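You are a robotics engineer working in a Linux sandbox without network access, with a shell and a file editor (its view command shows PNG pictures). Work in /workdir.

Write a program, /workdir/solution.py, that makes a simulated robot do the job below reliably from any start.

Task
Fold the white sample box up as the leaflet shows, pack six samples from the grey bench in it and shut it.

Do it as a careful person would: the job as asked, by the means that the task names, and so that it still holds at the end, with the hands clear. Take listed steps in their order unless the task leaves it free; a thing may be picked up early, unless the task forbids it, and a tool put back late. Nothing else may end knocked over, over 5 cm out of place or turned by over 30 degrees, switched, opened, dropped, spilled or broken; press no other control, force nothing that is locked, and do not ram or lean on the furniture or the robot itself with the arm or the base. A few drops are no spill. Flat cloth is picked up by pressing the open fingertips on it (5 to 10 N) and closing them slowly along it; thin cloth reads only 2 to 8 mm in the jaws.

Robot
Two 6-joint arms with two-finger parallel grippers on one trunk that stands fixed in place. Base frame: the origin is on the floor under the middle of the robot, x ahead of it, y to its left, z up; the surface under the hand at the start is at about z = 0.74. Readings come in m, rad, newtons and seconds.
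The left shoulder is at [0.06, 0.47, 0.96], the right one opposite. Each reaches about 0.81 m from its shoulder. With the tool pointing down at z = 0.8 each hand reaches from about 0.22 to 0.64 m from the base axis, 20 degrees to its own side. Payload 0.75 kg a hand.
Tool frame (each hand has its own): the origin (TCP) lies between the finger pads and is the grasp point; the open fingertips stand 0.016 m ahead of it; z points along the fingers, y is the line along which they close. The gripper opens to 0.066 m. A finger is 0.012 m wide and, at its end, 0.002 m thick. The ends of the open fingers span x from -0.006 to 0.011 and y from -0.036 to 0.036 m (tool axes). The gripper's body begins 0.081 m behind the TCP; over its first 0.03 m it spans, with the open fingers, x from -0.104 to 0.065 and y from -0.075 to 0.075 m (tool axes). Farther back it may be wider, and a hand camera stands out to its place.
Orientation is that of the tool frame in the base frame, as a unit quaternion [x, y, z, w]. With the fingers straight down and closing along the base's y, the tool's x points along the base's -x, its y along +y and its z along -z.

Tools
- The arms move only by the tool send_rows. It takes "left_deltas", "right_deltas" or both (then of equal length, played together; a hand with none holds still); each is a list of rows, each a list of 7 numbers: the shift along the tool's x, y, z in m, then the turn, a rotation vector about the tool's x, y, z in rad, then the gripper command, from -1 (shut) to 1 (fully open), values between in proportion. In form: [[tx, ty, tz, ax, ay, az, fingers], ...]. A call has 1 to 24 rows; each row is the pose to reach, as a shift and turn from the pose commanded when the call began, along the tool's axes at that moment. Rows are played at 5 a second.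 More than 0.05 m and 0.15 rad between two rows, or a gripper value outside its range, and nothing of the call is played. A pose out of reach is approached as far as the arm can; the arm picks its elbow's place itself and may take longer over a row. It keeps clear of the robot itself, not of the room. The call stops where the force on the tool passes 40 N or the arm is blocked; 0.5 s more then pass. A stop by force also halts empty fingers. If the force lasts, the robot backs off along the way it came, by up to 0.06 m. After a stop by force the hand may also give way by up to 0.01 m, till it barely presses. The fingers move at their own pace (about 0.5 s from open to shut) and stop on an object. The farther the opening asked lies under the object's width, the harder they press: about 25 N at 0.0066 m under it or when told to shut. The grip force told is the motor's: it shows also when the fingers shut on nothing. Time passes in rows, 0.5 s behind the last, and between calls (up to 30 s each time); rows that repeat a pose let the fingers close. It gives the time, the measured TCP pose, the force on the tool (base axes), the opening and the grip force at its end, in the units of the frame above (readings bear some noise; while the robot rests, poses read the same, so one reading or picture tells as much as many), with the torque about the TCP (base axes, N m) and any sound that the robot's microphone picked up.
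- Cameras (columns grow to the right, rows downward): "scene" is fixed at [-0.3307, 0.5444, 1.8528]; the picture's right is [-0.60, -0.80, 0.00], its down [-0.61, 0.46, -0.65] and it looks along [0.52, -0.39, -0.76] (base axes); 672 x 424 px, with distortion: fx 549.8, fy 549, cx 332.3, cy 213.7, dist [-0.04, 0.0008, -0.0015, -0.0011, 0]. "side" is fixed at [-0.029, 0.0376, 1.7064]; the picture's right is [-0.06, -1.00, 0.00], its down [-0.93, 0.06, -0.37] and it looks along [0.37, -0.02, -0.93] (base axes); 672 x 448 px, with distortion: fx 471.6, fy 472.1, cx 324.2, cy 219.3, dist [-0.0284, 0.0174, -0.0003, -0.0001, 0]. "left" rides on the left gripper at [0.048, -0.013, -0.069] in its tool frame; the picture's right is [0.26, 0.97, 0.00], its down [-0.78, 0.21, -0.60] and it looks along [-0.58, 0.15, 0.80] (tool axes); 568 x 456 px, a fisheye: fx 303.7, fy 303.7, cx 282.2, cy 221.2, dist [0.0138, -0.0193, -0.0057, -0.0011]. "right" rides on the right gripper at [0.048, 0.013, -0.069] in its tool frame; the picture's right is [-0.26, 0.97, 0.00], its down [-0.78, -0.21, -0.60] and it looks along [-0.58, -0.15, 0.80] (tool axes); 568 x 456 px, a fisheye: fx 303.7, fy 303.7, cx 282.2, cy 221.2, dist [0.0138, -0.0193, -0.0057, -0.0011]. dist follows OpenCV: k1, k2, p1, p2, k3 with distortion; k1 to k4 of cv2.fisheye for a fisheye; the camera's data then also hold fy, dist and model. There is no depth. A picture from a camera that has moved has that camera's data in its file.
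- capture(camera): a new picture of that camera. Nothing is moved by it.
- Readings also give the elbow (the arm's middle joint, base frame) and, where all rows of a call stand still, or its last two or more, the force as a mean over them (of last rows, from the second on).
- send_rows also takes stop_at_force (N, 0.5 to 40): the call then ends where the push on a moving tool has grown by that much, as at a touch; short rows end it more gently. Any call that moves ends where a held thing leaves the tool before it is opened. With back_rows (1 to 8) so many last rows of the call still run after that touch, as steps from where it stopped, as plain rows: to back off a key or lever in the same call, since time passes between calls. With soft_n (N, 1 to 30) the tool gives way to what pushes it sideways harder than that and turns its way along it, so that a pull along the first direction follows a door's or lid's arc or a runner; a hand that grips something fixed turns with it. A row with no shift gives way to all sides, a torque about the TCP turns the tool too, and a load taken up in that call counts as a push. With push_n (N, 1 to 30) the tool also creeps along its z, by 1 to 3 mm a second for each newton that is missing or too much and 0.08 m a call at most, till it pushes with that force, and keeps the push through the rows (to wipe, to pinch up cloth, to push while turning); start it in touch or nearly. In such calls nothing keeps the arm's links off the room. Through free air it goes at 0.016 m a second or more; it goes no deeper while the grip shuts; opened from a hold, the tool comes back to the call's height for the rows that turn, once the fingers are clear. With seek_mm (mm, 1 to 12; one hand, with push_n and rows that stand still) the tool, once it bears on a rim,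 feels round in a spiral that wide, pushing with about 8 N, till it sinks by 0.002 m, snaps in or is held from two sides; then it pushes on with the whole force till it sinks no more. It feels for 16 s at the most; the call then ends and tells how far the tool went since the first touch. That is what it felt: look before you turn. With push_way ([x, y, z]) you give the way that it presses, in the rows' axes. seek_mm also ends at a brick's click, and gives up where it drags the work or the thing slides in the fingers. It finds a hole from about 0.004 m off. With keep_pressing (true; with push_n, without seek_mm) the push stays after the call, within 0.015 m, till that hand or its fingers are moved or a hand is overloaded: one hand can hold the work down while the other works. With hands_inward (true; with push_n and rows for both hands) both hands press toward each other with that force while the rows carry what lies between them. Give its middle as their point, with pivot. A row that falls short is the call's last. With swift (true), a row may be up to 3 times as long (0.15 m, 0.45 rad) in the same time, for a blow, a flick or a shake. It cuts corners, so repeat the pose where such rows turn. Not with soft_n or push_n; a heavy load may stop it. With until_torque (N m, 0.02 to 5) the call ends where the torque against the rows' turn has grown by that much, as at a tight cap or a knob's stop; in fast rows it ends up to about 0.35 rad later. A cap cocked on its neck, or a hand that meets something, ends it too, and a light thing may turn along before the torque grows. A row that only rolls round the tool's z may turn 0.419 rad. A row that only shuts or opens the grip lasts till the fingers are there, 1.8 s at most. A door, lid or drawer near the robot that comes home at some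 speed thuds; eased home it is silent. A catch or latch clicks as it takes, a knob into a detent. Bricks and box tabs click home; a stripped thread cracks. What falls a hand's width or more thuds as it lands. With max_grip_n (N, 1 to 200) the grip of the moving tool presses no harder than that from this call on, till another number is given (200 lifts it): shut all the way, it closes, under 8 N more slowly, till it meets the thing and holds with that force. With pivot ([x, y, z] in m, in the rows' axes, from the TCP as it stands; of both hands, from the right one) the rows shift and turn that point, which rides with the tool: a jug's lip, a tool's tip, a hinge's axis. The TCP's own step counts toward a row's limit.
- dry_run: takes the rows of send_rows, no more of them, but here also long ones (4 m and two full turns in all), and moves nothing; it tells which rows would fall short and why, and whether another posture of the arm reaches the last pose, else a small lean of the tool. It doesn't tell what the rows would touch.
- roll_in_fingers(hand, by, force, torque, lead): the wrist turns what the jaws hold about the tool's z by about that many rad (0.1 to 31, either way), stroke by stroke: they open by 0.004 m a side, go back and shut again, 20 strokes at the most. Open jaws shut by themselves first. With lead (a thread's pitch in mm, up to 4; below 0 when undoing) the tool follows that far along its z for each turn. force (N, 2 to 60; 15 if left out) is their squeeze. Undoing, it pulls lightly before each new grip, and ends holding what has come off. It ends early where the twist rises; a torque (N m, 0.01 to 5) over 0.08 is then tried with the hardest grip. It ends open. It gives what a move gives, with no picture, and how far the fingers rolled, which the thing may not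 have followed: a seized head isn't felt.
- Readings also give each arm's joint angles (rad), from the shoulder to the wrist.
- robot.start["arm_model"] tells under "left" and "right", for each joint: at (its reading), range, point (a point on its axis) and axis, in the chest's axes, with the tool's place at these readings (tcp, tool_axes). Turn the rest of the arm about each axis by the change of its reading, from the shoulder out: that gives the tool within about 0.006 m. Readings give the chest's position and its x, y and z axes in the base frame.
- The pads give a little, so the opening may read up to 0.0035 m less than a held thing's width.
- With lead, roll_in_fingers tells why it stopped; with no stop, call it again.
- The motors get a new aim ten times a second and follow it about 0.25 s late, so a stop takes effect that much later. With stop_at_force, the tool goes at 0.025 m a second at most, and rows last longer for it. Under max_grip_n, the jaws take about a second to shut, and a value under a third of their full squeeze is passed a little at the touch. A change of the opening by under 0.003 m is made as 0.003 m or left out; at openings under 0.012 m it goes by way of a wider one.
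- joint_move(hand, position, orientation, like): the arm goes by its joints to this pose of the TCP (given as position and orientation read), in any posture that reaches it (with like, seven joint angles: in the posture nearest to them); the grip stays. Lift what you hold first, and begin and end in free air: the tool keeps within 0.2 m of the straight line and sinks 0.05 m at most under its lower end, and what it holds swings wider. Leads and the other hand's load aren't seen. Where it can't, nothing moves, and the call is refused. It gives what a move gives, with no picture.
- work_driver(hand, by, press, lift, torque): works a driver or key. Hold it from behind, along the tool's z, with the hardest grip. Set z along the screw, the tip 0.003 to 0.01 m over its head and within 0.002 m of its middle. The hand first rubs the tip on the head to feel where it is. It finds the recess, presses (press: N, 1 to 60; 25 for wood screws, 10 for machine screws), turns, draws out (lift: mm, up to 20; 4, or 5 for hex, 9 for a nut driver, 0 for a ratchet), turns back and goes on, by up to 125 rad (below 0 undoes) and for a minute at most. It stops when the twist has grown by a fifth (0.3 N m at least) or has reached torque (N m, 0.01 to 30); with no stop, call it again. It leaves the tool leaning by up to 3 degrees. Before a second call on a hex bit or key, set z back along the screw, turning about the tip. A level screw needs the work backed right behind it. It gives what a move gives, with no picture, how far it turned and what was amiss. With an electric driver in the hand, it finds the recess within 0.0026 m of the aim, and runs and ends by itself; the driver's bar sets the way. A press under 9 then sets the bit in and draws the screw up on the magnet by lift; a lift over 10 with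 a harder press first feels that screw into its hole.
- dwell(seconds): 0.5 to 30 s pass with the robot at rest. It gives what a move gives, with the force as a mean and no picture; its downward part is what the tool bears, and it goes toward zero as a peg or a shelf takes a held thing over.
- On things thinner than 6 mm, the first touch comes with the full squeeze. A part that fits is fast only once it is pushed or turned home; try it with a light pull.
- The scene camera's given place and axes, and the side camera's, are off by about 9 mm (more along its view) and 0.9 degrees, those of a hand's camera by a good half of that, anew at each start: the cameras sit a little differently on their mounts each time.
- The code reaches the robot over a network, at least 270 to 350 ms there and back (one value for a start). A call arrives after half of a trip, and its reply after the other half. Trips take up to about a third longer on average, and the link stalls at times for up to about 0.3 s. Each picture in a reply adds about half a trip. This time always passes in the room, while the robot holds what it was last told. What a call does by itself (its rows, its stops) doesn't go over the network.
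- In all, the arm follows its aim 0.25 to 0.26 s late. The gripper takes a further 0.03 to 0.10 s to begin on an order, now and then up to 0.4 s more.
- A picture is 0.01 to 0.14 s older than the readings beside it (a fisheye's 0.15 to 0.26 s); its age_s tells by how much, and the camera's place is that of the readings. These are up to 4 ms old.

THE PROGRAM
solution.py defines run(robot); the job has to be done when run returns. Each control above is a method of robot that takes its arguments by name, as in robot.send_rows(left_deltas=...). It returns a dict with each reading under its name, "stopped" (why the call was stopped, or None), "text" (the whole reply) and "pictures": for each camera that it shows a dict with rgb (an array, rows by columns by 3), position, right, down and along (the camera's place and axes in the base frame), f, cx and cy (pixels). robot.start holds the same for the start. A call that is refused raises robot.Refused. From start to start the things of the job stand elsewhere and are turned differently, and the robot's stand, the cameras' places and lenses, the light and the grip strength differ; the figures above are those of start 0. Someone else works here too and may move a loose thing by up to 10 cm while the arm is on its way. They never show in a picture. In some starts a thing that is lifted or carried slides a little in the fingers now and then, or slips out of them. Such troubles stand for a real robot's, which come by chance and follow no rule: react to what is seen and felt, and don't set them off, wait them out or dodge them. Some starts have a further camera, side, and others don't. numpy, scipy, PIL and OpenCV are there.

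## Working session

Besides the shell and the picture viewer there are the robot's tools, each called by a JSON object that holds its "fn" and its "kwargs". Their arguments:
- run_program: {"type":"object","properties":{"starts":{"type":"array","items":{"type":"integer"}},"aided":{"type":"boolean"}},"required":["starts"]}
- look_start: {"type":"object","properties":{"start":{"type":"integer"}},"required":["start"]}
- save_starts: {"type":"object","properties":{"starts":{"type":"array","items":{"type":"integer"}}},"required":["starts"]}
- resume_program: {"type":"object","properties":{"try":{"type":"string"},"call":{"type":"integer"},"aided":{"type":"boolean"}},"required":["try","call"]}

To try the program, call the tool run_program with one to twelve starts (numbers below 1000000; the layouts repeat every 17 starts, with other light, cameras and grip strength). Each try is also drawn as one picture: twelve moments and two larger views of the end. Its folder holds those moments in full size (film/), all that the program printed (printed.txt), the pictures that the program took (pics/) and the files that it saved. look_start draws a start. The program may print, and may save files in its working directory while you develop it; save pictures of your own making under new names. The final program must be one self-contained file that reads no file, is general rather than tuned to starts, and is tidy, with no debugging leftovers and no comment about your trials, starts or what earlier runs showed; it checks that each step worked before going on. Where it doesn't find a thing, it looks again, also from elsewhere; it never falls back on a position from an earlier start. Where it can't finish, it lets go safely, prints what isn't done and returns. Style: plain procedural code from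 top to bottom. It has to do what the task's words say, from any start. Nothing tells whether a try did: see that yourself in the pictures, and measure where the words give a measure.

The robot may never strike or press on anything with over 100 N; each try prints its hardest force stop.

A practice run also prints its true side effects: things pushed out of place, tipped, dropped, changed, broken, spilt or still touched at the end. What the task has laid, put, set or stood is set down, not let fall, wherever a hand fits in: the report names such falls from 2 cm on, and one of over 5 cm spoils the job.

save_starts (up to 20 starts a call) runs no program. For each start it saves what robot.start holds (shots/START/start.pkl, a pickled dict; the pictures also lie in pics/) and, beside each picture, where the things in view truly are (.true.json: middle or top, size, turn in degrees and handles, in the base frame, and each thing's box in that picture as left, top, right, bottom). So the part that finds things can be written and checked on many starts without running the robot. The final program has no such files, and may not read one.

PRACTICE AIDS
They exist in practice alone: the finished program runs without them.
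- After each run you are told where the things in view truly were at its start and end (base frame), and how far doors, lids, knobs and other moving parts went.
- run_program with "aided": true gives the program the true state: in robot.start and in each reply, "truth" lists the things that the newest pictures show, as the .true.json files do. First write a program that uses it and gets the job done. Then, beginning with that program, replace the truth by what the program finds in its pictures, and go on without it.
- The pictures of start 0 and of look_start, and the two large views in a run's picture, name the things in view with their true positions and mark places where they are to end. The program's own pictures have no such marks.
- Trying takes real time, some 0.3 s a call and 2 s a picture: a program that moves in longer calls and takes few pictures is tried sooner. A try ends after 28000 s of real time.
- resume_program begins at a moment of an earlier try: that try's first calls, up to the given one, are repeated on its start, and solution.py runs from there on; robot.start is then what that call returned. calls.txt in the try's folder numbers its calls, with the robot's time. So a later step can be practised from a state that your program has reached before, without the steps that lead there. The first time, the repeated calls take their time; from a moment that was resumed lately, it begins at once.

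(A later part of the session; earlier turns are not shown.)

View /workdir/tmp/m_scene0.png

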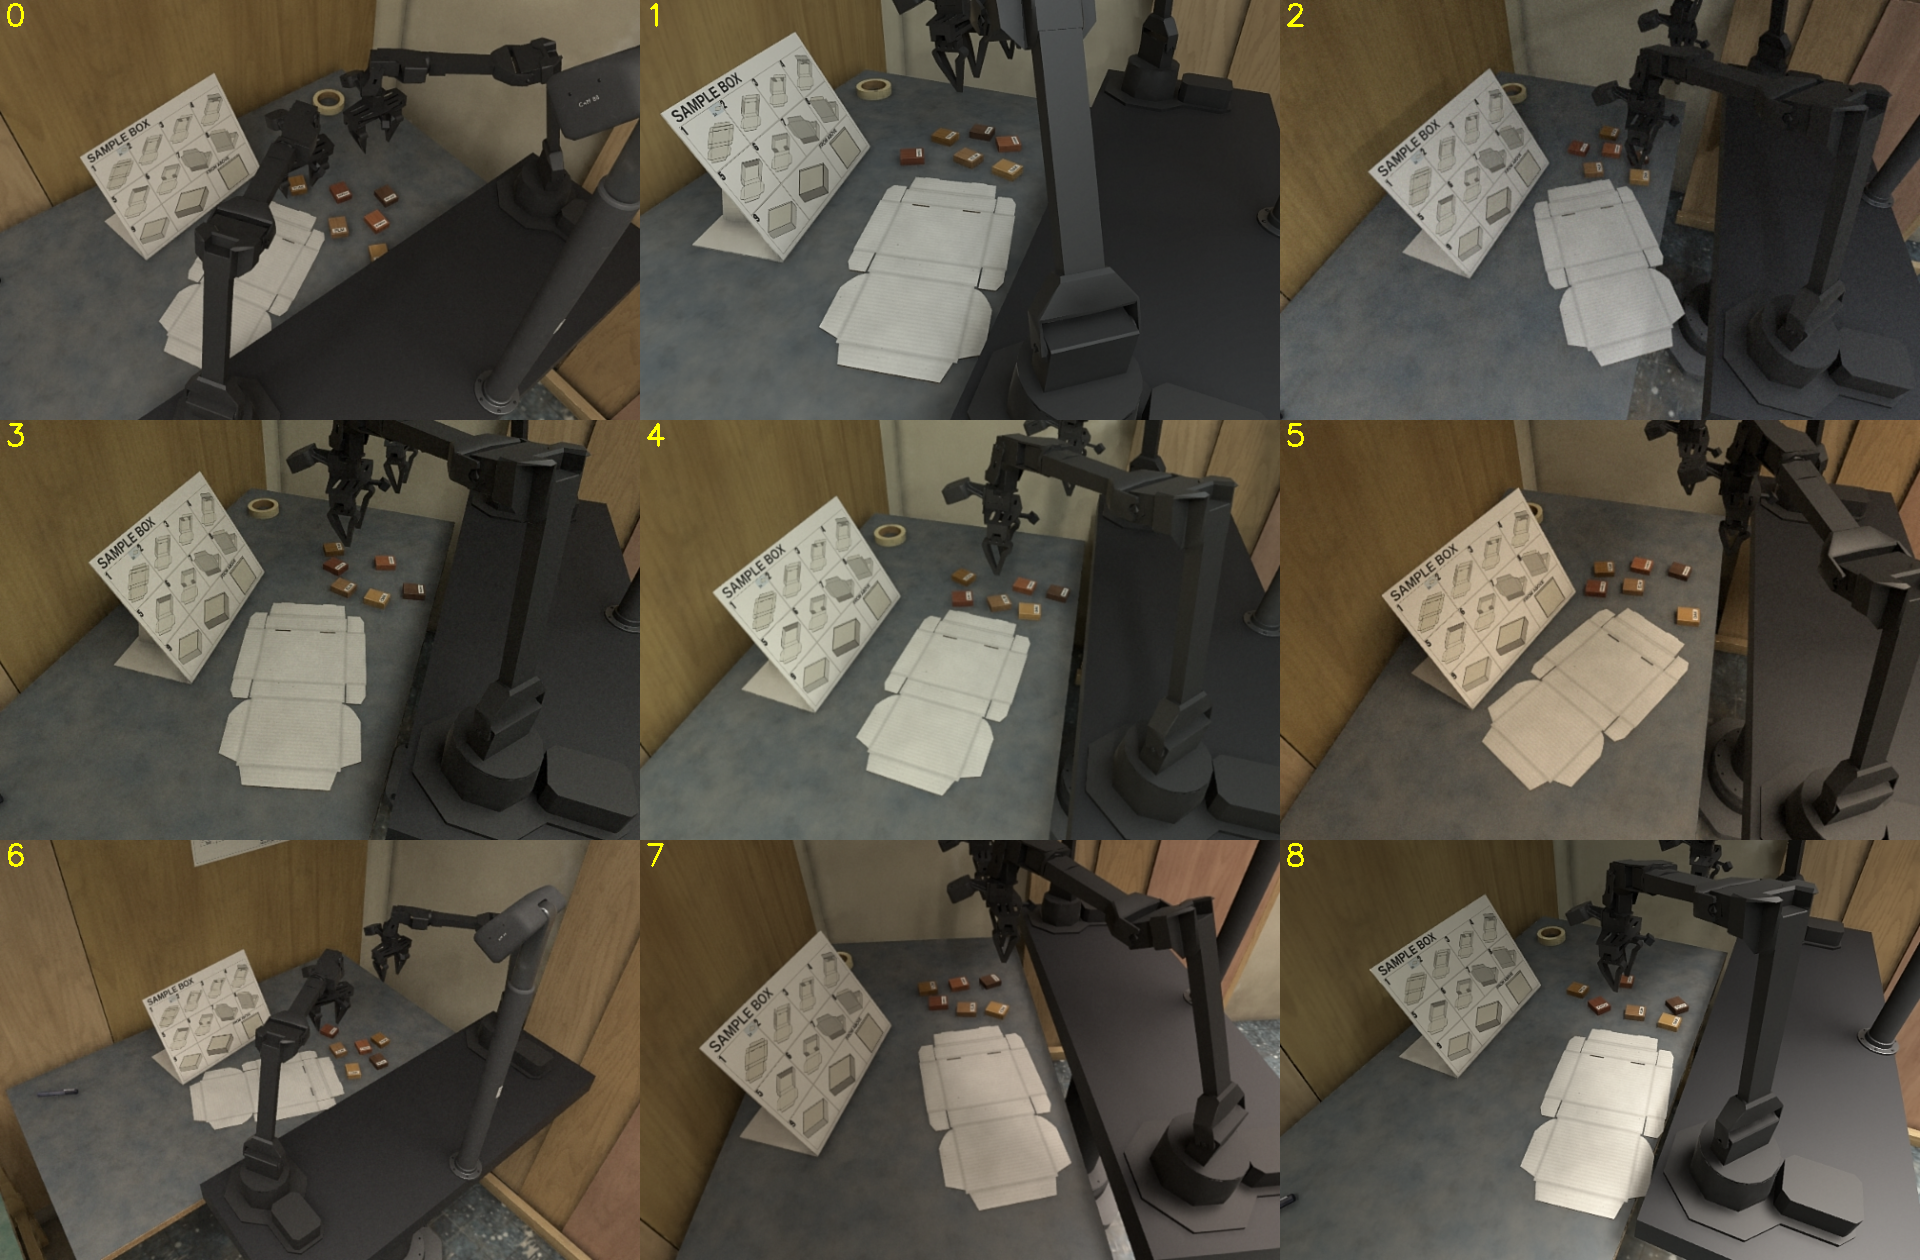

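View /workdir/tmp/m_side0.png

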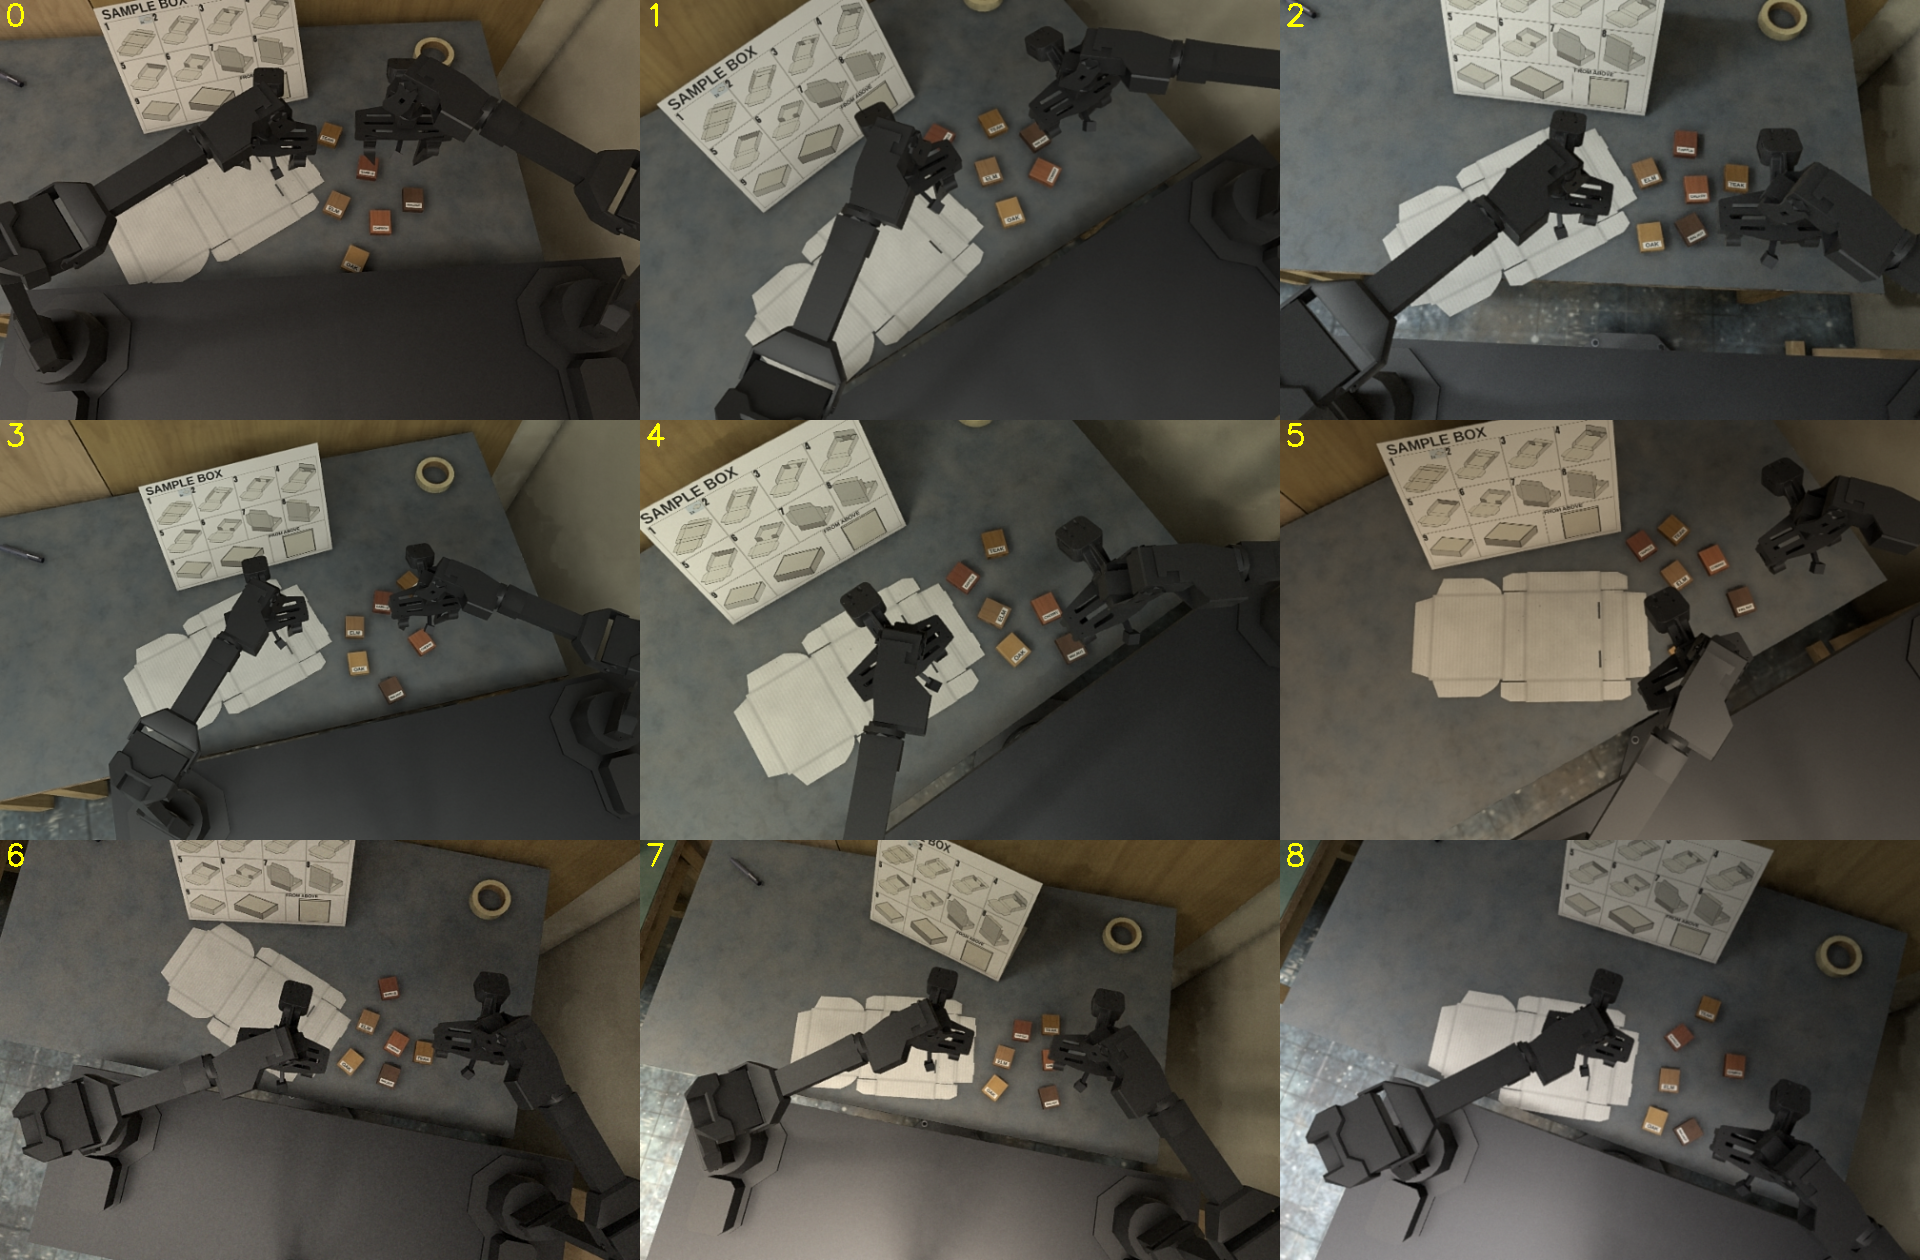

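View /workdir/tmp/m_side1.png

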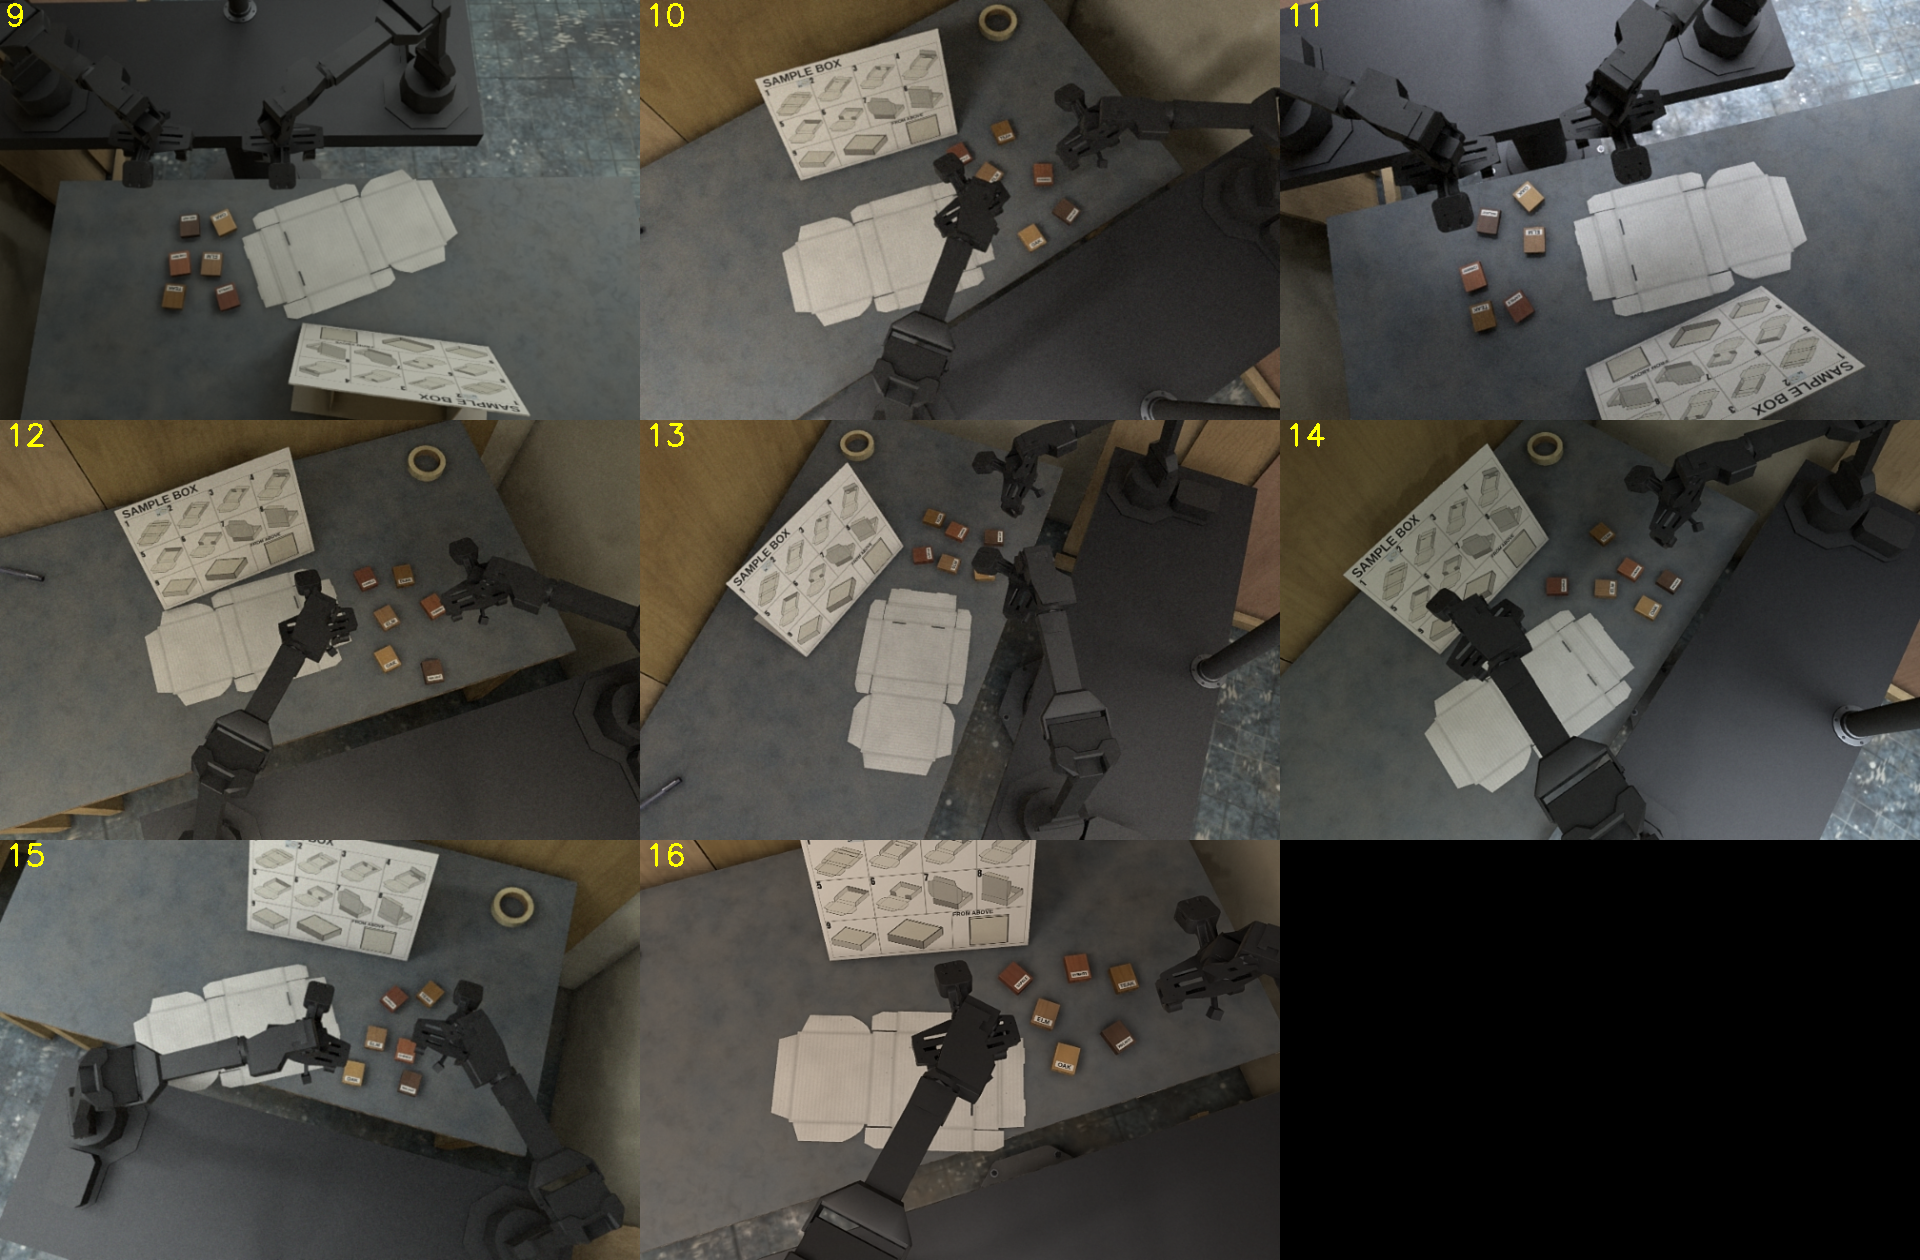

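```bash
cd /workdir; python3 -c "
import json,glob,pickle
names=set()
for i in range(17):
    d={}
    sm={}
    for f in glob.glob(f'shots/{i}/pics/*.true.json'):
        for t in json.load(open(f))['things']:
            names.add(t['name'])
            if t['name']=='sample': sm[tuple(t['centre'])]=t
            else: d[t['name']]=t
    b=d['white sample box']
    print(i,b['centre'],b['size'],b['yaw'],d['white sample box inside'].get('size'),[(k[:2],v['yaw']) for k,v in sm.items()], set(tuple(v['size']) for v in sm.values()))
    if i==5:
        for k,v in d.items(): print('   ',v)
print(names)
"
```

```text
0 [0.417, 0.175, 0.741] [0.193, 0.163, 0.003] 29.0 [0.166, 0.126] [((0.546, -0.045), -113.0), ((0.45, -0.128), -103.0), ((0.358, -0.046), -118.0), ((0.223, -0.075), -118.0), ((0.362, -0.223), -96.0), ((0.309, -0.141), -95.0)] {(0.046, 0.056, 0.018)}
1 [0.374, 0.135, 0.741] [0.193, 0.163, 0.003] 12.0 [0.166, 0.126] [((0.51, -0.205), -97.0), ((0.417, -0.132), -105.0), ((0.543, -0.086), -62.0), ((0.316, -0.118), -105.0), ((0.432, -0.264), -88.0), ((0.352, -0.233), -60.0)] {(0.046, 0.056, 0.018)}
2 [0.465, 0.236, 0.741] [0.193, 0.163, 0.003] 31.0 [0.166, 0.126] [((0.601, -0.061), -93.0), ((0.499, -0.082), -85.0), ((0.413, -0.07), -60.0), ((0.527, -0.165), -94.0), ((0.531, 0.02), -68.0), ((0.394, 0.012), -81.0)] {(0.046, 0.056, 0.018)}
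3 [0.448, 0.249, 0.741] [0.193, 0.163, 0.003] 17.0 [0.166, 0.126] [((0.486, -0.097), -110.0), ((0.36, -0.164), -70.0), ((0.34, 0.005), -96.0), ((0.257, -0.058), -77.0), ((0.521, -0.18), -61.0), ((0.435, -0.01), -104.0)] {(0.046, 0.056, 0.018)}
4 [0.448, 0.206, 0.741] [0.193, 0.163, 0.003] -3.0 [0.166, 0.126] [((0.506, -0.023), -72.0), ((0.322, -0.017), -82.0), ((0.257, -0.117), -99.0), ((0.407, -0.031), -61.0), ((0.53, -0.123), -112.0), ((0.352, -0.126), -100.0)] {(0.046, 0.056, 0.018)}
5 [0.485, 0.177, 0.741] [0.193, 0.163, 0.003] -28.0 [0.166, 0.126] [((0.575, -0.146), -74.0), ((0.577, -0.066), -85.0), ((0.363, -0.187), -101.0), ((0.473, -0.185), -94.0), ((0.48, -0.095), -84.0), ((0.323, -0.021), -84.0)] {(0.046, 0.056, 0.018)}
    {'name': 'white sample box', 'centre': [0.485, 0.177, 0.741], 'size': [0.193, 0.163, 0.003], 'yaw': -28.0, 'tilt': 0, 'foot_top_z': [0.74, 0.743], 'box': [234, 127, 387, 260]}
    {'name': 'white sample box inside', 'top': [0.486, 0.179, 0.743], 'size': [0.166, 0.126], 'yaw': -28.0}
    {'name': 'white sample box left front ear', 'centre': [0.33, 0.14, 0.741], 'handles': [[0.327, 0.116, 0.741]], 'moves': 'turns', 'axis': [-0.88, 0.48, 0.0], 'pivot': [0.343, 0.165, 0.741], 'now': -0.0, 'shut_open': [90.0, 0.0], 'box': [289, 84, 341, 128]}
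    {'name': 'white sample box inner wall', 'centre': [0.411, 0.04, 0.741], 'handles': [[0.405, 0.028, 0.741]], 'moves': 'turns', 'axis': [-0.88, 0.48, 0.0], 'pivot': [0.422, 0.06, 0.741], 'now': 0.0, 'shut_open': [90.0, 0.0], 'box': [190, 87, 288, 196]}
    {'name': 'white sample box wall top', 'centre': [0.423, 0.063, 0.741], 'moves': 'turns', 'axis': [-0.88, 0.48, 0.0], 'pivot': [0.425, 0.066, 0.741], 'now': -0.0, 'shut_open': [90.0, 0.0], 'box': [209, 106, 292, 199]}
    {'name': 'white sample box front wall', 'centre': [0.436, 0.086, 0.741], 'moves': 'turns', 'axis': [-0.88, 0.48, 0.0], 'pivot': [0.447, 0.105, 0.741], 'now': -0.0, 'shut_open': [90.0, 0.0], 'box': [210, 107, 317, 215]}
    {'name': 'white sample box left side', 'centre': [0.381, 0.234, 0.741], 'moves': 'turns', 'axis': [0.48, 0.88, 0.0], 'pivot': [0.401, 0.223, 0.741], 'now': 0.0, 'shut_open': [90.0, 0.0], 'box': [318, 105, 407, 193]}
    {'name': 'white sample box right front ear', 'centre': [0.539, 0.027, 0.741], 'handles': [[0.525, 0.009, 0.741]], 'moves': 'turns', 'axis': [-0.88, 0.48, 0.0], 'pivot': [0.553, 0.051, 0.741], 'now': -0.0, 'shut_open': [90.0, 0.0], 'box': [195, 197, 234, 231]}
    {'name': 'white sample box left back ear', 'centre': [0.43, 0.325, 0.741], 'handles': [[0.447, 0.337, 0.741]], 'moves': 'turns', 'axis': [0.88, -0.48, 0.0], 'pivot': [0.417, 0.303, 0.741], 'now': 0.0, 'shut_open': [90.0, 0.0], 'box': [388, 175, 419, 196]}
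6 [0.41, 0.166, 0.741] [0.193, 0.163, 0.003] -22.0 [0.166, 0.126] [((0.388, -0.158), -110.0), ((0.3, -0.153), -100.0), ((0.53, -0.113), -69.0), ((0.318, -0.05), -119.0), ((0.43, -0.075), -101.0), ((0.378, -0.231), -89.0)] {(0.046, 0.056, 0.018)}
7 [0.389, 0.145, 0.741] [0.193, 0.163, 0.003] 8.0 [0.166, 0.126] [((0.488, -0.149), -88.0), ((0.519, -0.224), -82.0), ((0.422, -0.239), -78.0), ((0.321, -0.248), -67.0), ((0.405, -0.112), -96.0), ((0.318, -0.102), -119.0)] {(0.046, 0.056, 0.018)}
8 [0.353, 0.279, 0.741] [0.193, 0.163, 0.003] 10.0 [0.166, 0.126] [((0.495, 0.026), -123.0), ((0.385, 0.016), -77.0), ((0.284, -0.064), -131.0), ((0.587, -0.02), -92.0), ((0.471, -0.121), -79.0), ((0.283, 0.018), -91.0)] {(0.046, 0.056, 0.018)}
9 [0.435, 0.215, 0.741] [0.193, 0.163, 0.003] 20.0 [0.166, 0.126] [((0.372, -0.027), -63.0), ((0.554, -0.133), -95.0), ((0.555, -0.009), -72.0), ((0.475, -0.125), -81.0), ((0.378, -0.109), -84.0), ((0.476, -0.05), -93.0)] {(0.046, 0.056, 0.018)}
10 [0.404, 0.239, 0.741] [0.193, 0.163, 0.003] -15.0 [0.166, 0.126] [((0.54, -0.112), -101.0), ((0.387, -0.132), -122.0), ((0.459, -0.016), -68.0), ((0.274, -0.123), -71.0), ((0.546, 0.019), -92.0), ((0.264, -0.012), -91.0)] {(0.046, 0.056, 0.018)}
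11 [0.48, 0.226, 0.741] [0.193, 0.163, 0.003] 1.0 [0.166, 0.126] [((0.414, -0.045), -101.0), ((0.547, -0.108), -69.0), ((0.347, -0.136), -111.0), ((0.313, -0.037), -60.0), ((0.462, -0.192), -83.0), ((0.551, -0.187), -87.0)] {(0.046, 0.056, 0.018)}
12 [0.533, 0.207, 0.741] [0.193, 0.163, 0.003] 0.0 [0.166, 0.126] [((0.57, -0.154), -97.0), ((0.592, -0.058), -84.0), ((0.304, -0.13), -98.0), ((0.471, -0.072), -79.0), ((0.465, -0.196), -77.0), ((0.368, -0.035), -81.0)] {(0.046, 0.056, 0.018)}
13 [0.498, 0.181, 0.741] [0.193, 0.163, 0.003] 14.0 [0.166, 0.126] [((0.417, -0.224), -72.0), ((0.524, -0.204), -96.0), ((0.604, -0.223), -89.0), ((0.404, -0.106), -66.0), ((0.507, -0.094), -88.0), ((0.586, -0.095), -61.0)] {(0.046, 0.056, 0.018)}
14 [0.397, 0.266, 0.741] [0.193, 0.163, 0.003] -19.0 [0.166, 0.126] [((0.526, -0.139), -102.0), ((0.428, -0.007), -59.0), ((0.309, -0.021), -87.0), ((0.302, -0.117), -92.0), ((0.535, 0.058), -55.0), ((0.405, -0.09), -89.0)] {(0.046, 0.056, 0.018)}
15 [0.396, 0.194, 0.741] [0.193, 0.163, 0.003] 28.0 [0.166, 0.126] [((0.584, -0.186), -118.0), ((0.347, -0.189), -92.0), ((0.424, -0.162), -88.0), ((0.334, -0.052), -86.0), ((0.547, -0.102), -121.0), ((0.434, -0.083), -87.0)] {(0.046, 0.056, 0.018)}
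16 [0.404, 0.22, 0.741] [0.193, 0.163, 0.003] -19.0 [0.166, 0.126] [((0.56, -0.003), -62.0), ((0.543, -0.134), -99.0), ((0.376, -0.159), -74.0), ((0.365, -0.041), -124.0), ((0.466, -0.034), -127.0), ((0.492, -0.218), -93.0)] {(0.046, 0.056, 0.018)}
{'white sample box right front ear', 'white sample box right lid wing', 'white sample box', 'white sample box inner wall', 'white sample box back wall', 'white sample box left side', 'white sample box inside', 'white sample box right side', 'white sample box wall top', 'white sample box right back ear', 'white sample box left front ear', 'sample', 'white sample box front wall', 'white sample box left lid wing', 'white sample box left back ear', 'white sample box lid'}
```

```bash
cd /workdir; python3 -c "
import json,glob,pickle,numpy as np
acc={}
for i in range(17):
    d={}
    for f in glob.glob(f'shots/{i}/pics/*.true.json'):
        for t in json.load(open(f))['things']:
            if t['name']!='sample': d[t['name']]=t
    b=d['white sample box']; c=np.array(b['centre']); a=np.radians(b['yaw'])
    R=np.array([[np.cos(a),np.sin(a),0],[-np.sin(a),np.cos(a),0],[0,0,1]])
    for k,v in d.items():
        if 'pivot' in v:
            acc.setdefault(k,[]).append(np.r_[R@(v['centre']-c)*1000,R@(v['pivot']-c)*1000,R@v['axis'],v['shut_open'],R@(v.get('handles',[c])[0]-c)*1000])
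np.set_printoptions(precision=1,suppress=True,linewidth=200)
for k,v in acc.items(): print(k,len(v),np.mean(v,0))
"
cat > solution.py <<'EOF'
import numpy as np, pickle
from scipy.spatial.transform import Rotation as Rot
from PIL import Image
def run(robot):
    s=robot.start
    print([t['name'] for t in s.get('truth',[])])
    def look(hand,pos,R,name):
        try:
            r=robot.joint_move(hand=hand,position=list(pos),orientation=list(Rot.from_matrix(R).as_quat()))
            print(r['text'])
        except robot.Refused as e:
            print('refused',e)
        r=robot.capture(camera=hand)
        print(r.keys())
    R0=np.array([[-1,0,0],[0,1,0],[0,0,-1.]]).T
    Rt=Rot.from_euler('y',-20,degrees=True).as_matrix()@R0
    for y in (0.33,0.25,0.17,0.1):
        look('left',[0.62,y,0.96],Rt,'a')
    for y in (0.1,0.17,0.25,0.33):
        look('left',[0.61,y,0.88],Rt,'a')
    robot.capture(camera='side')
EOF
```

```text
white sample box left side 17 [-119.     0.3    0.   -96.2    0.3    0.     0.     1.     0.    90.     0.     0.     0.     0. ]
white sample box left front ear 16 [-119.1 -106.5    0.  -119.7  -77.8    0.    -1.     0.     0.    90.     0.  -110.  -128.7    0. ]
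white sample box front wall 17 [  -0.1 -104.2    0.     0.   -81.6    0.    -1.     0.     0.    90.     0.     0.     0.     0. ]
white sample box wall top 16 [  -0.1 -130.1    0.    -0.1 -126.5    0.    -1.     0.     0.    90.     0.     0.     0.     0. ]
white sample box left back ear 12 [-118.4  104.1    0.  -119.3   78.5    0.     1.    -0.     0.    90.     0.  -109.2  123.2    0. ]
white sample box inner wall 16 [  -0.2 -155.5    0.    -0.2 -133.5    0.    -1.     0.     0.    90.     0.    -0.2 -169.7    0. ]
white sample box back wall 16 [  0.3 104.4   0.    0.3  81.6   0.    1.   -0.    0.   90.    0.    0.    0.    0. ]
white sample box right side 9 [119.4  -0.4   0.   96.8  -0.1   0.   -0.   -1.    0.   90.    0.    0.    0.    0. ]
white sample box right front ear 9 [ 118.8 -107.1    0.   119.6  -78.5    0.    -1.     0.     0.    90.     0.   114.5 -129.4    0. ]
white sample box left lid wing 4 [-109.1  206.6    0.   -91.8  203.3    0.    -0.     1.     0.    90.     0.  -120.8  216.4    0. ]
white sample box right back ear 1 [119.8 103.6   0.  120.   78.3   0.    1.   -0.    0.   90.    0.  115.5 122.3   0. ]
white sample box lid 1 [  0.8 203.4   0.    0.6 127.1   0.    1.   -0.    0.   90.    0.    0.    0.    0. ]
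white sample box right lid wing 1 [109.9 206.    0.   92.9 203.3   0.   -0.   -1.    0.   90.    0.  122.1 216.6   0. ]
```

{"fn": "run_program", "kwargs": {"starts": [0], "aided": true}}

```text
start 0: the program ran to its end; ended at 15 s after 17 calls; force stops 0; side effects: none; picture: runs/002_start0/film.png
truly, at the start (base frame, m): white sample box middle [0.417, 0.175, 0.741], turned 29.0 degrees; sample middle [0.546, -0.045, 0.749], turned -113.0 degrees; white sample box inside top [0.416, 0.177, 0.743], turned 29.0 degrees; sample middle [0.45, -0.128, 0.749], turned -103.0 degrees; sample middle [0.358, -0.046, 0.749], turned -118.0 degrees; sample middle [0.223, -0.075, 0.749], turned -118.0 degrees; sample middle [0.362, -0.223, 0.749], turned -96.0 degrees; sample middle [0.309, -0.141, 0.749], turned -95.0 degrees; white sample box left side middle [0.313, 0.117, 0.741], turned to 0.0 degrees (shut 90.0, open 0.0); white sample box left front ear middle [0.365, 0.024, 0.741], turned to -0.0 degrees (shut 90.0, open 0.0); white sample box front wall middle [0.468, 0.085, 0.741], turned to -0.0 degrees (shut 90.0, open 0.0); white sample box wall top middle [0.48, 0.062, 0.741], turned to -0.0 degrees (shut 90.0, open 0.0); white sample box left back ear middle [0.262, 0.208, 0.741], turned to 0.0 degrees (shut 90.0, open 0.0); white sample box inner wall middle [0.493, 0.04, 0.741], turned to 0.0 degrees (shut 90.0, open 0.0); white sample box back wall middle [0.366, 0.266, 0.741], turned to -0.0 degrees (shut 90.0, open 0.0); white sample box right side middle [0.521, 0.234, 0.741], turned to 0.0 degrees (shut 90.0, open 0.0)
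truly, at the end (base frame, m): white sample box middle [0.417, 0.175, 0.741], turned 29.0 degrees; sample middle [0.546, -0.045, 0.749], turned -113.0 degrees; white sample box inside top [0.416, 0.177, 0.743], turned 29.0 degrees; sample middle [0.45, -0.128, 0.749], turned -103.0 degrees; sample middle [0.358, -0.046, 0.749], turned -118.0 degrees; sample middle [0.223, -0.075, 0.749], turned -118.0 degrees; sample middle [0.362, -0.223, 0.749], turned -96.0 degrees; sample middle [0.309, -0.141, 0.749], turned -95.0 degrees; leaflet middle [0.716, 0.228, 0.873], turned -78.0 degrees; white sample box right side middle [0.521, 0.234, 0.741], turned to 0.0 degrees (shut 90.0, open 0.0); white sample box right back ear middle [0.47, 0.324, 0.741], turned to 0.0 degrees (shut 90.0, open 0.0); white sample box right front ear middle [0.573, 0.141, 0.741], turned to -0.0 degrees (shut 90.0, open 0.0); white sample box right lid wing middle [0.411, 0.409, 0.741], turned to 0.0 degrees (shut 90.0, open 0.0); white sample box back wall middle [0.366, 0.266, 0.741], turned to -0.0 degrees (shut 90.0, open 0.0); white sample box front wall middle [0.468, 0.085, 0.741], turned to -0.0 degrees (shut 90.0, open 0.0); white sample box wall top middle [0.48, 0.062, 0.741], turned to -0.0 degrees (shut 90.0, open 0.0)
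truly, parts that move: white sample box left side turns from 90 (shut) to 0 (open) degrees: 0 at the start, 0 to 0 on the way, 0 at the end; white sample box left front ear turns from 90 (shut) to 0 (open) degrees: -0 at the start, -0 to -0 on the way, -0 at the end; white sample box front wall turns from 90 (shut) to 0 (open) degrees: -0 at the start, -0 to -0 on the way, -0 at the end; white sample box wall top turns from 90 (shut) to 0 (open) degrees: -0 at the start, -0 to -0 on the way, -0 at the end; white sample box left back ear turns from 90 (shut) to 0 (open) degrees: 0 at the start, 0 to 0 on the way, 0 at the end; white sample box inner wall turns from 90 (shut) to 0 (open) degrees: 0 at the start, 0 to 0 on the way, 0 at the end; white sample box back wall turns from 90 (shut) to 0 (open) degrees: -0 at the start, -0 to -0 on the way, -0 at the end; white sample box right side turns from 90 (shut) to 0 (open) degrees: 0 at the start, 0 to 0 on the way, 0 at the end
moved
dict_keys(['stopped', 'text', 'taken', 'truth', 'pictures'])
refused it found no way there; nothing moved
dict_keys(['stopped', 'text', 'taken', 'truth', 'pictures'])
clock: 10.2
left_position: [0.6046, 0.1765, 0.8488]
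left_orientation: [0.002, 0.989, 0.015, 0.148]
left_force: [11.5, -7.6, -2.5]
left_ft_torque: [-0.01, 0.14, -0.1]
left_width: 0.0661
left_grasp_force: 0.1
left_joint angles: [0.552, 0.927, 0.0, 0.819, -0.194, 1.162, 0.602]
left_elbow: [0.295, 0.326, 1.092]
right_position: [0.3319, -0.1209, 1.0222]
right_orientation: [-0.002, 1.0, -0.008, -0.005]
right_force: [2.0, 1.4, 1.1]
right_ft_torque: [-0.04, 0.03, -0.02]
right_width: 0.0661
right_grasp_force: 0.0
right_joint angles: [0.909, 0.304, 0.0, 1.288, 0.0, 1.569, 0.906]
right_elbow: [0.1499, -0.3538, 1.228]
chest position: [-0.0001, 0.0, 0.96]
chest axes: [[1.0, 0.0, 0.0], [0.0, 1.0, 0.0], [0.0, 0.0, 1.0]]
dict_keys(['stopped', 'text', 'taken', 'truth', 'pictures'])
clock: 12.2
left_position: [0.6063, 0.2529, 0.8573]
left_orientation: [-0.002, 0.988, 0.01, 0.155]
left_force: [13.5, -6.6, -2.4]
left_ft_torque: [0.07, 0.06, 0.09]
left_width: 0.0661
left_grasp_force: 0.0
left_joint angles: [0.428, 0.749, 0.0, 1.133, -0.173, 0.991, 0.506]
left_elbow: [0.2861, 0.3671, 1.1391]
right_position: [0.3318, -0.1209, 1.0222]
right_orientation: [-0.002, 1.0, -0.008, -0.005]
right_force: [1.5, 0.6, 0.8]
right_ft_torque: [-0.02, 0.02, -0.02]
right_width: 0.0661
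right_grasp_force: 0.0
right_joint angles: [0.909, 0.304, 0.0, 1.29, 0.0, 1.569, 0.906]
right_elbow: [0.1499, -0.3538, 1.228]
chest position: [-0.0001, 0.0, 0.96]
chest axes: [[1.0, 0.0, 0.0], [0.0, 1.0, 0.0], [0.0, 0.0, 1.0]]
dict_keys(['stopped', 'text', 'taken', 'truth', 'pictures'])
clock: 14.1
left_position: [0.6071, 0.3341, 0.8591]
left_orientation: [-0.004, 0.988, 0.007, 0.155]
left_force: [12.9, -3.8, -3.0]
left_ft_torque: [0.09, 0.07, 0.09]
left_width: 0.0661
left_grasp_force: 0.1
left_joint angles: [0.278, 0.648, 0.0, 1.314, -0.126, 0.89, 0.353]
left_elbow: [0.28, 0.407, 1.1631]
right_position: [0.3317, -0.1209, 1.0222]
right_orientation: [-0.002, 1.0, -0.008, -0.005]
right_force: [1.3, 1.8, 1.1]
right_ft_torque: [-0.07, 0.02, -0.01]
right_width: 0.0661
right_grasp_force: 0.1
right_joint angles: [0.909, 0.304, 0.0, 1.29, 0.0, 1.569, 0.906]
right_elbow: [0.1501, -0.354, 1.2288]
chest position: [-0.0001, 0.0, 0.96]
chest axes: [[1.0, 0.0, 0.0], [0.0, 1.0, 0.0], [0.0, 0.0, 1.0]]
dict_keys(['stopped', 'text', 'taken', 'truth', 'pictures'])
```

```bash
cd /workdir; ls runs/002_start0 runs/002_start0/*/; cat runs/002_start0/calls.txt | cut -c1-200; head -50 runs/002_start0/printed.txt
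```

```text
runs/002_start0:
calls.txt
film
film.png
pics
printed.txt
solution.py

runs/002_start0/film/:
00_0s.png
01_0s.png
02_6s.png
03_6s.png
04_6s.png
05_6s.png
06_12s.png
07_12s.png
08_12s.png
09_12s.png
10_15s.png
11_15s.png

runs/002_start0/pics/:
000_left.json
000_left.png
000_right.json
000_right.png
000_scene.json
000_scene.png
000_side.json
000_side.png
002_left.json
002_left.png
004_left.json
004_left.png
007_left.json
007_left.png
009_left.json
009_left.png
011_left.json
011_left.png
013_left.json
013_left.png
016_left.json
016_left.png
018_left.json
018_left.png
019_side.json
019_side.png
1 1.7 s joint_move
2 2.0 s capture
3 3.6 s joint_move
4 4.0 s capture
5 6.0 s joint_move
6 6.3 s capture
7 7.3 s capture
8 8.3 s capture
9 10.2 s joint_move
10 10.6 s capture
11 12.2 s joint_move
12 12.6 s capture
13 14.1 s joint_move
14 14.4 s capture
15 15.0 s capture
['white sample box', 'sample', 'white sample box inside', 'sample', 'sample', 'sample', 'sample', 'sample', 'white sample box left side', 'white sample box left front ear', 'white sample box front wall', 'white sample box wall top', 'white sample box left back ear', 'white sample box inner wall', 'white sample box back wall', 'white sample box right side']
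clock: 1.7
left_position: [0.6149, 0.3327, 0.9474]
left_orientation: [-0.006, 0.988, 0.004, 0.155]
left_force: [-12.9, 3.0, -2.0]
left_ft_torque: [-0.02, 0.13, 0.11]
left_width: 0.0661
left_grasp_force: 0.0
left_joint angles: [0.276, 0.586, 0.0, 1.115, -0.101, 1.145, 0.314]
left_elbow: [0.2681, 0.411, 1.177]
right_position: [0.3321, -0.1206, 1.0226]
right_orientation: [-0.002, 1.0, -0.008, -0.005]
right_force: [1.7, 3.1, 1.8]
right_ft_torque: [-0.07, 0.02, -0.02]
right_width: 0.0661
right_grasp_force: 0.0
right_joint angles: [0.909, 0.304, 0.0, 1.286, 0.0, 1.569, 0.906]
right_elbow: [0.1499, -0.3538, 1.228]
chest position: [-0.0001, 0.0, 0.96]
chest axes: [[1.0, 0.0001, 0.0], [-0.0001, 1.0, 0.0], [0.0, 0.0, 1.0]]
dict_keys(['stopped', 'text', 'taken', 'truth', 'pictures'])
clock: 3.6
left_position: [0.615, 0.2487, 0.9471]
left_orientation: [0.005, 0.987, 0.004, 0.161]
left_force: [-14.9, 6.8, -2.4]
left_ft_torque: [-0.08, -0.05, -0.1]
left_width: 0.0661
left_grasp_force: 0.1
left_joint angles: [0.424, 0.705, 0.0, 0.909, -0.143, 1.237, 0.442]
left_elbow: [0.278, 0.3709, 1.1499]
right_position: [0.332, -0.1207, 1.0225]
right_orientation: [-0.002, 1.0, -0.008, -0.005]
right_force: [2.1, 3.1, 1.4]
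right_ft_torque: [-0.11, 0.07, -0.02]
right_width: 0.0661
right_grasp_force: 0.1
right_joint angles: [0.909, 0.304, 0.0, 1.288, 0.0, 1.569, 0.906]
right_elbow: [0.1499, -0.3538, 1.228]
chest position: [-0.0001, 0.0, 0.96]
chest axes: [[1.0, 0.0, 0.0], [0.0, 1.0, 0.0], [0.0, 0.0, 1.0]]
dict_keys(['stopped', 'text', 'taken', 'truth', 'pictures'])
clock: 6.0
left_position: [0.6195, 0.1709, 0.9509]
left_orientation: [0.004, 0.986, 0.003, 0.166]
left_force: [-2.8, 2.0, 1.6]
left_ft_torque: [-0.1, -0.04, -0.13]
left_width: 0.0661
left_grasp_force: 0.1
left_joint angles: [0.546, 1.042, 0.0, 0.258, -0.175, 1.557, 0.515]
left_elbow: [0.3071, 0.3201, 1.0599]
```

View /workdir/runs/002_start0/film.png

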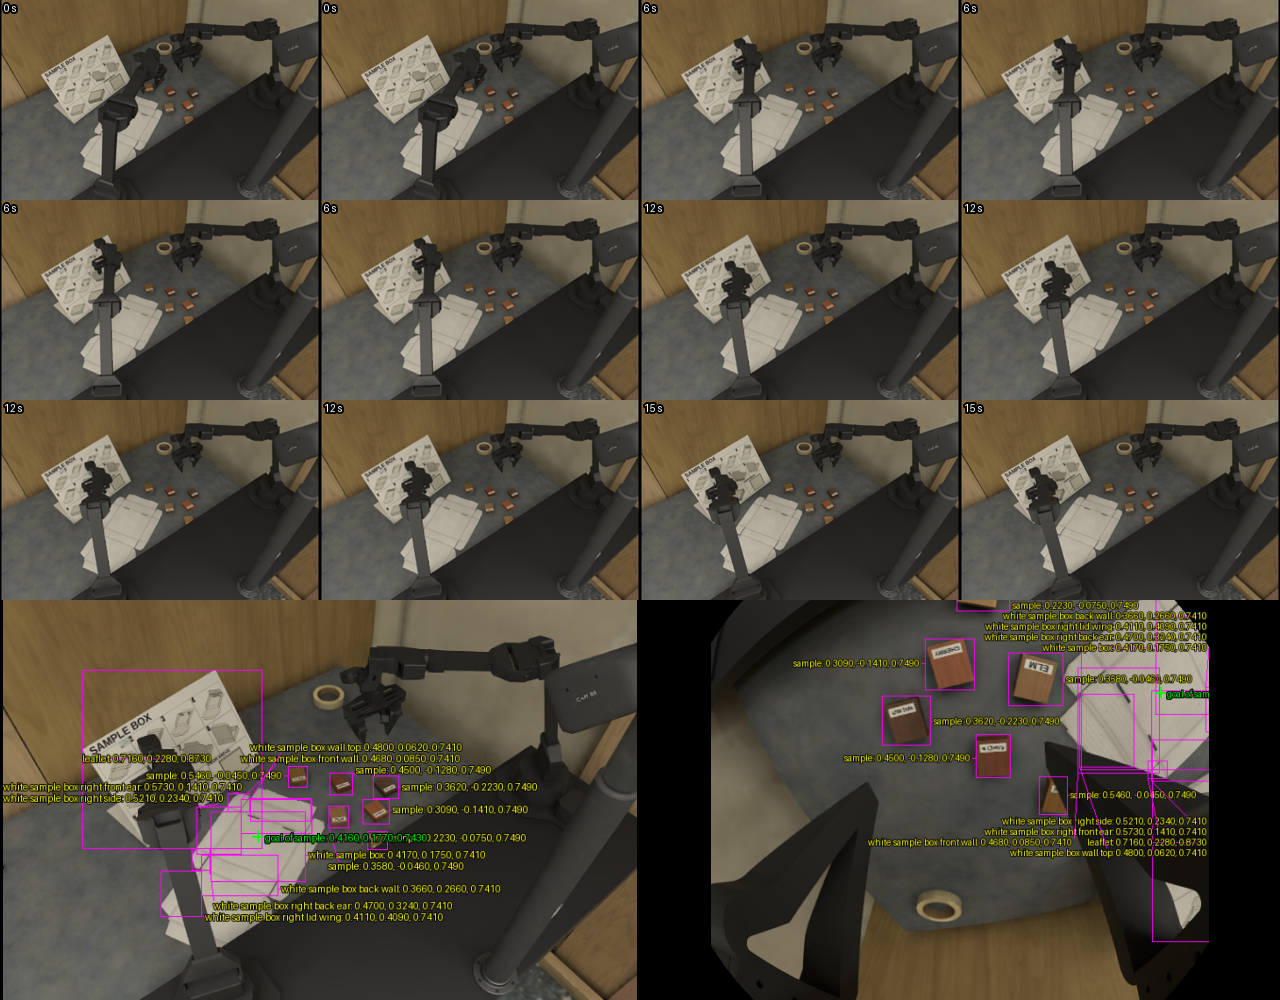

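```bash
cd /workdir; python3 -c "
import cv2,numpy as np
ims=[cv2.resize(cv2.imread(f'runs/002_start0/pics/{n}_left.png')[::-1,::-1],None,fx=1.7,fy=1.7,interpolation=cv2.INTER_CUBIC) for n in ['002','007','013','018']]
cv2.imwrite('tmp/a.png',np.vstack([np.hstack(ims[:2]),np.hstack(ims[2:])]))
"
```

```text
(no output)
```

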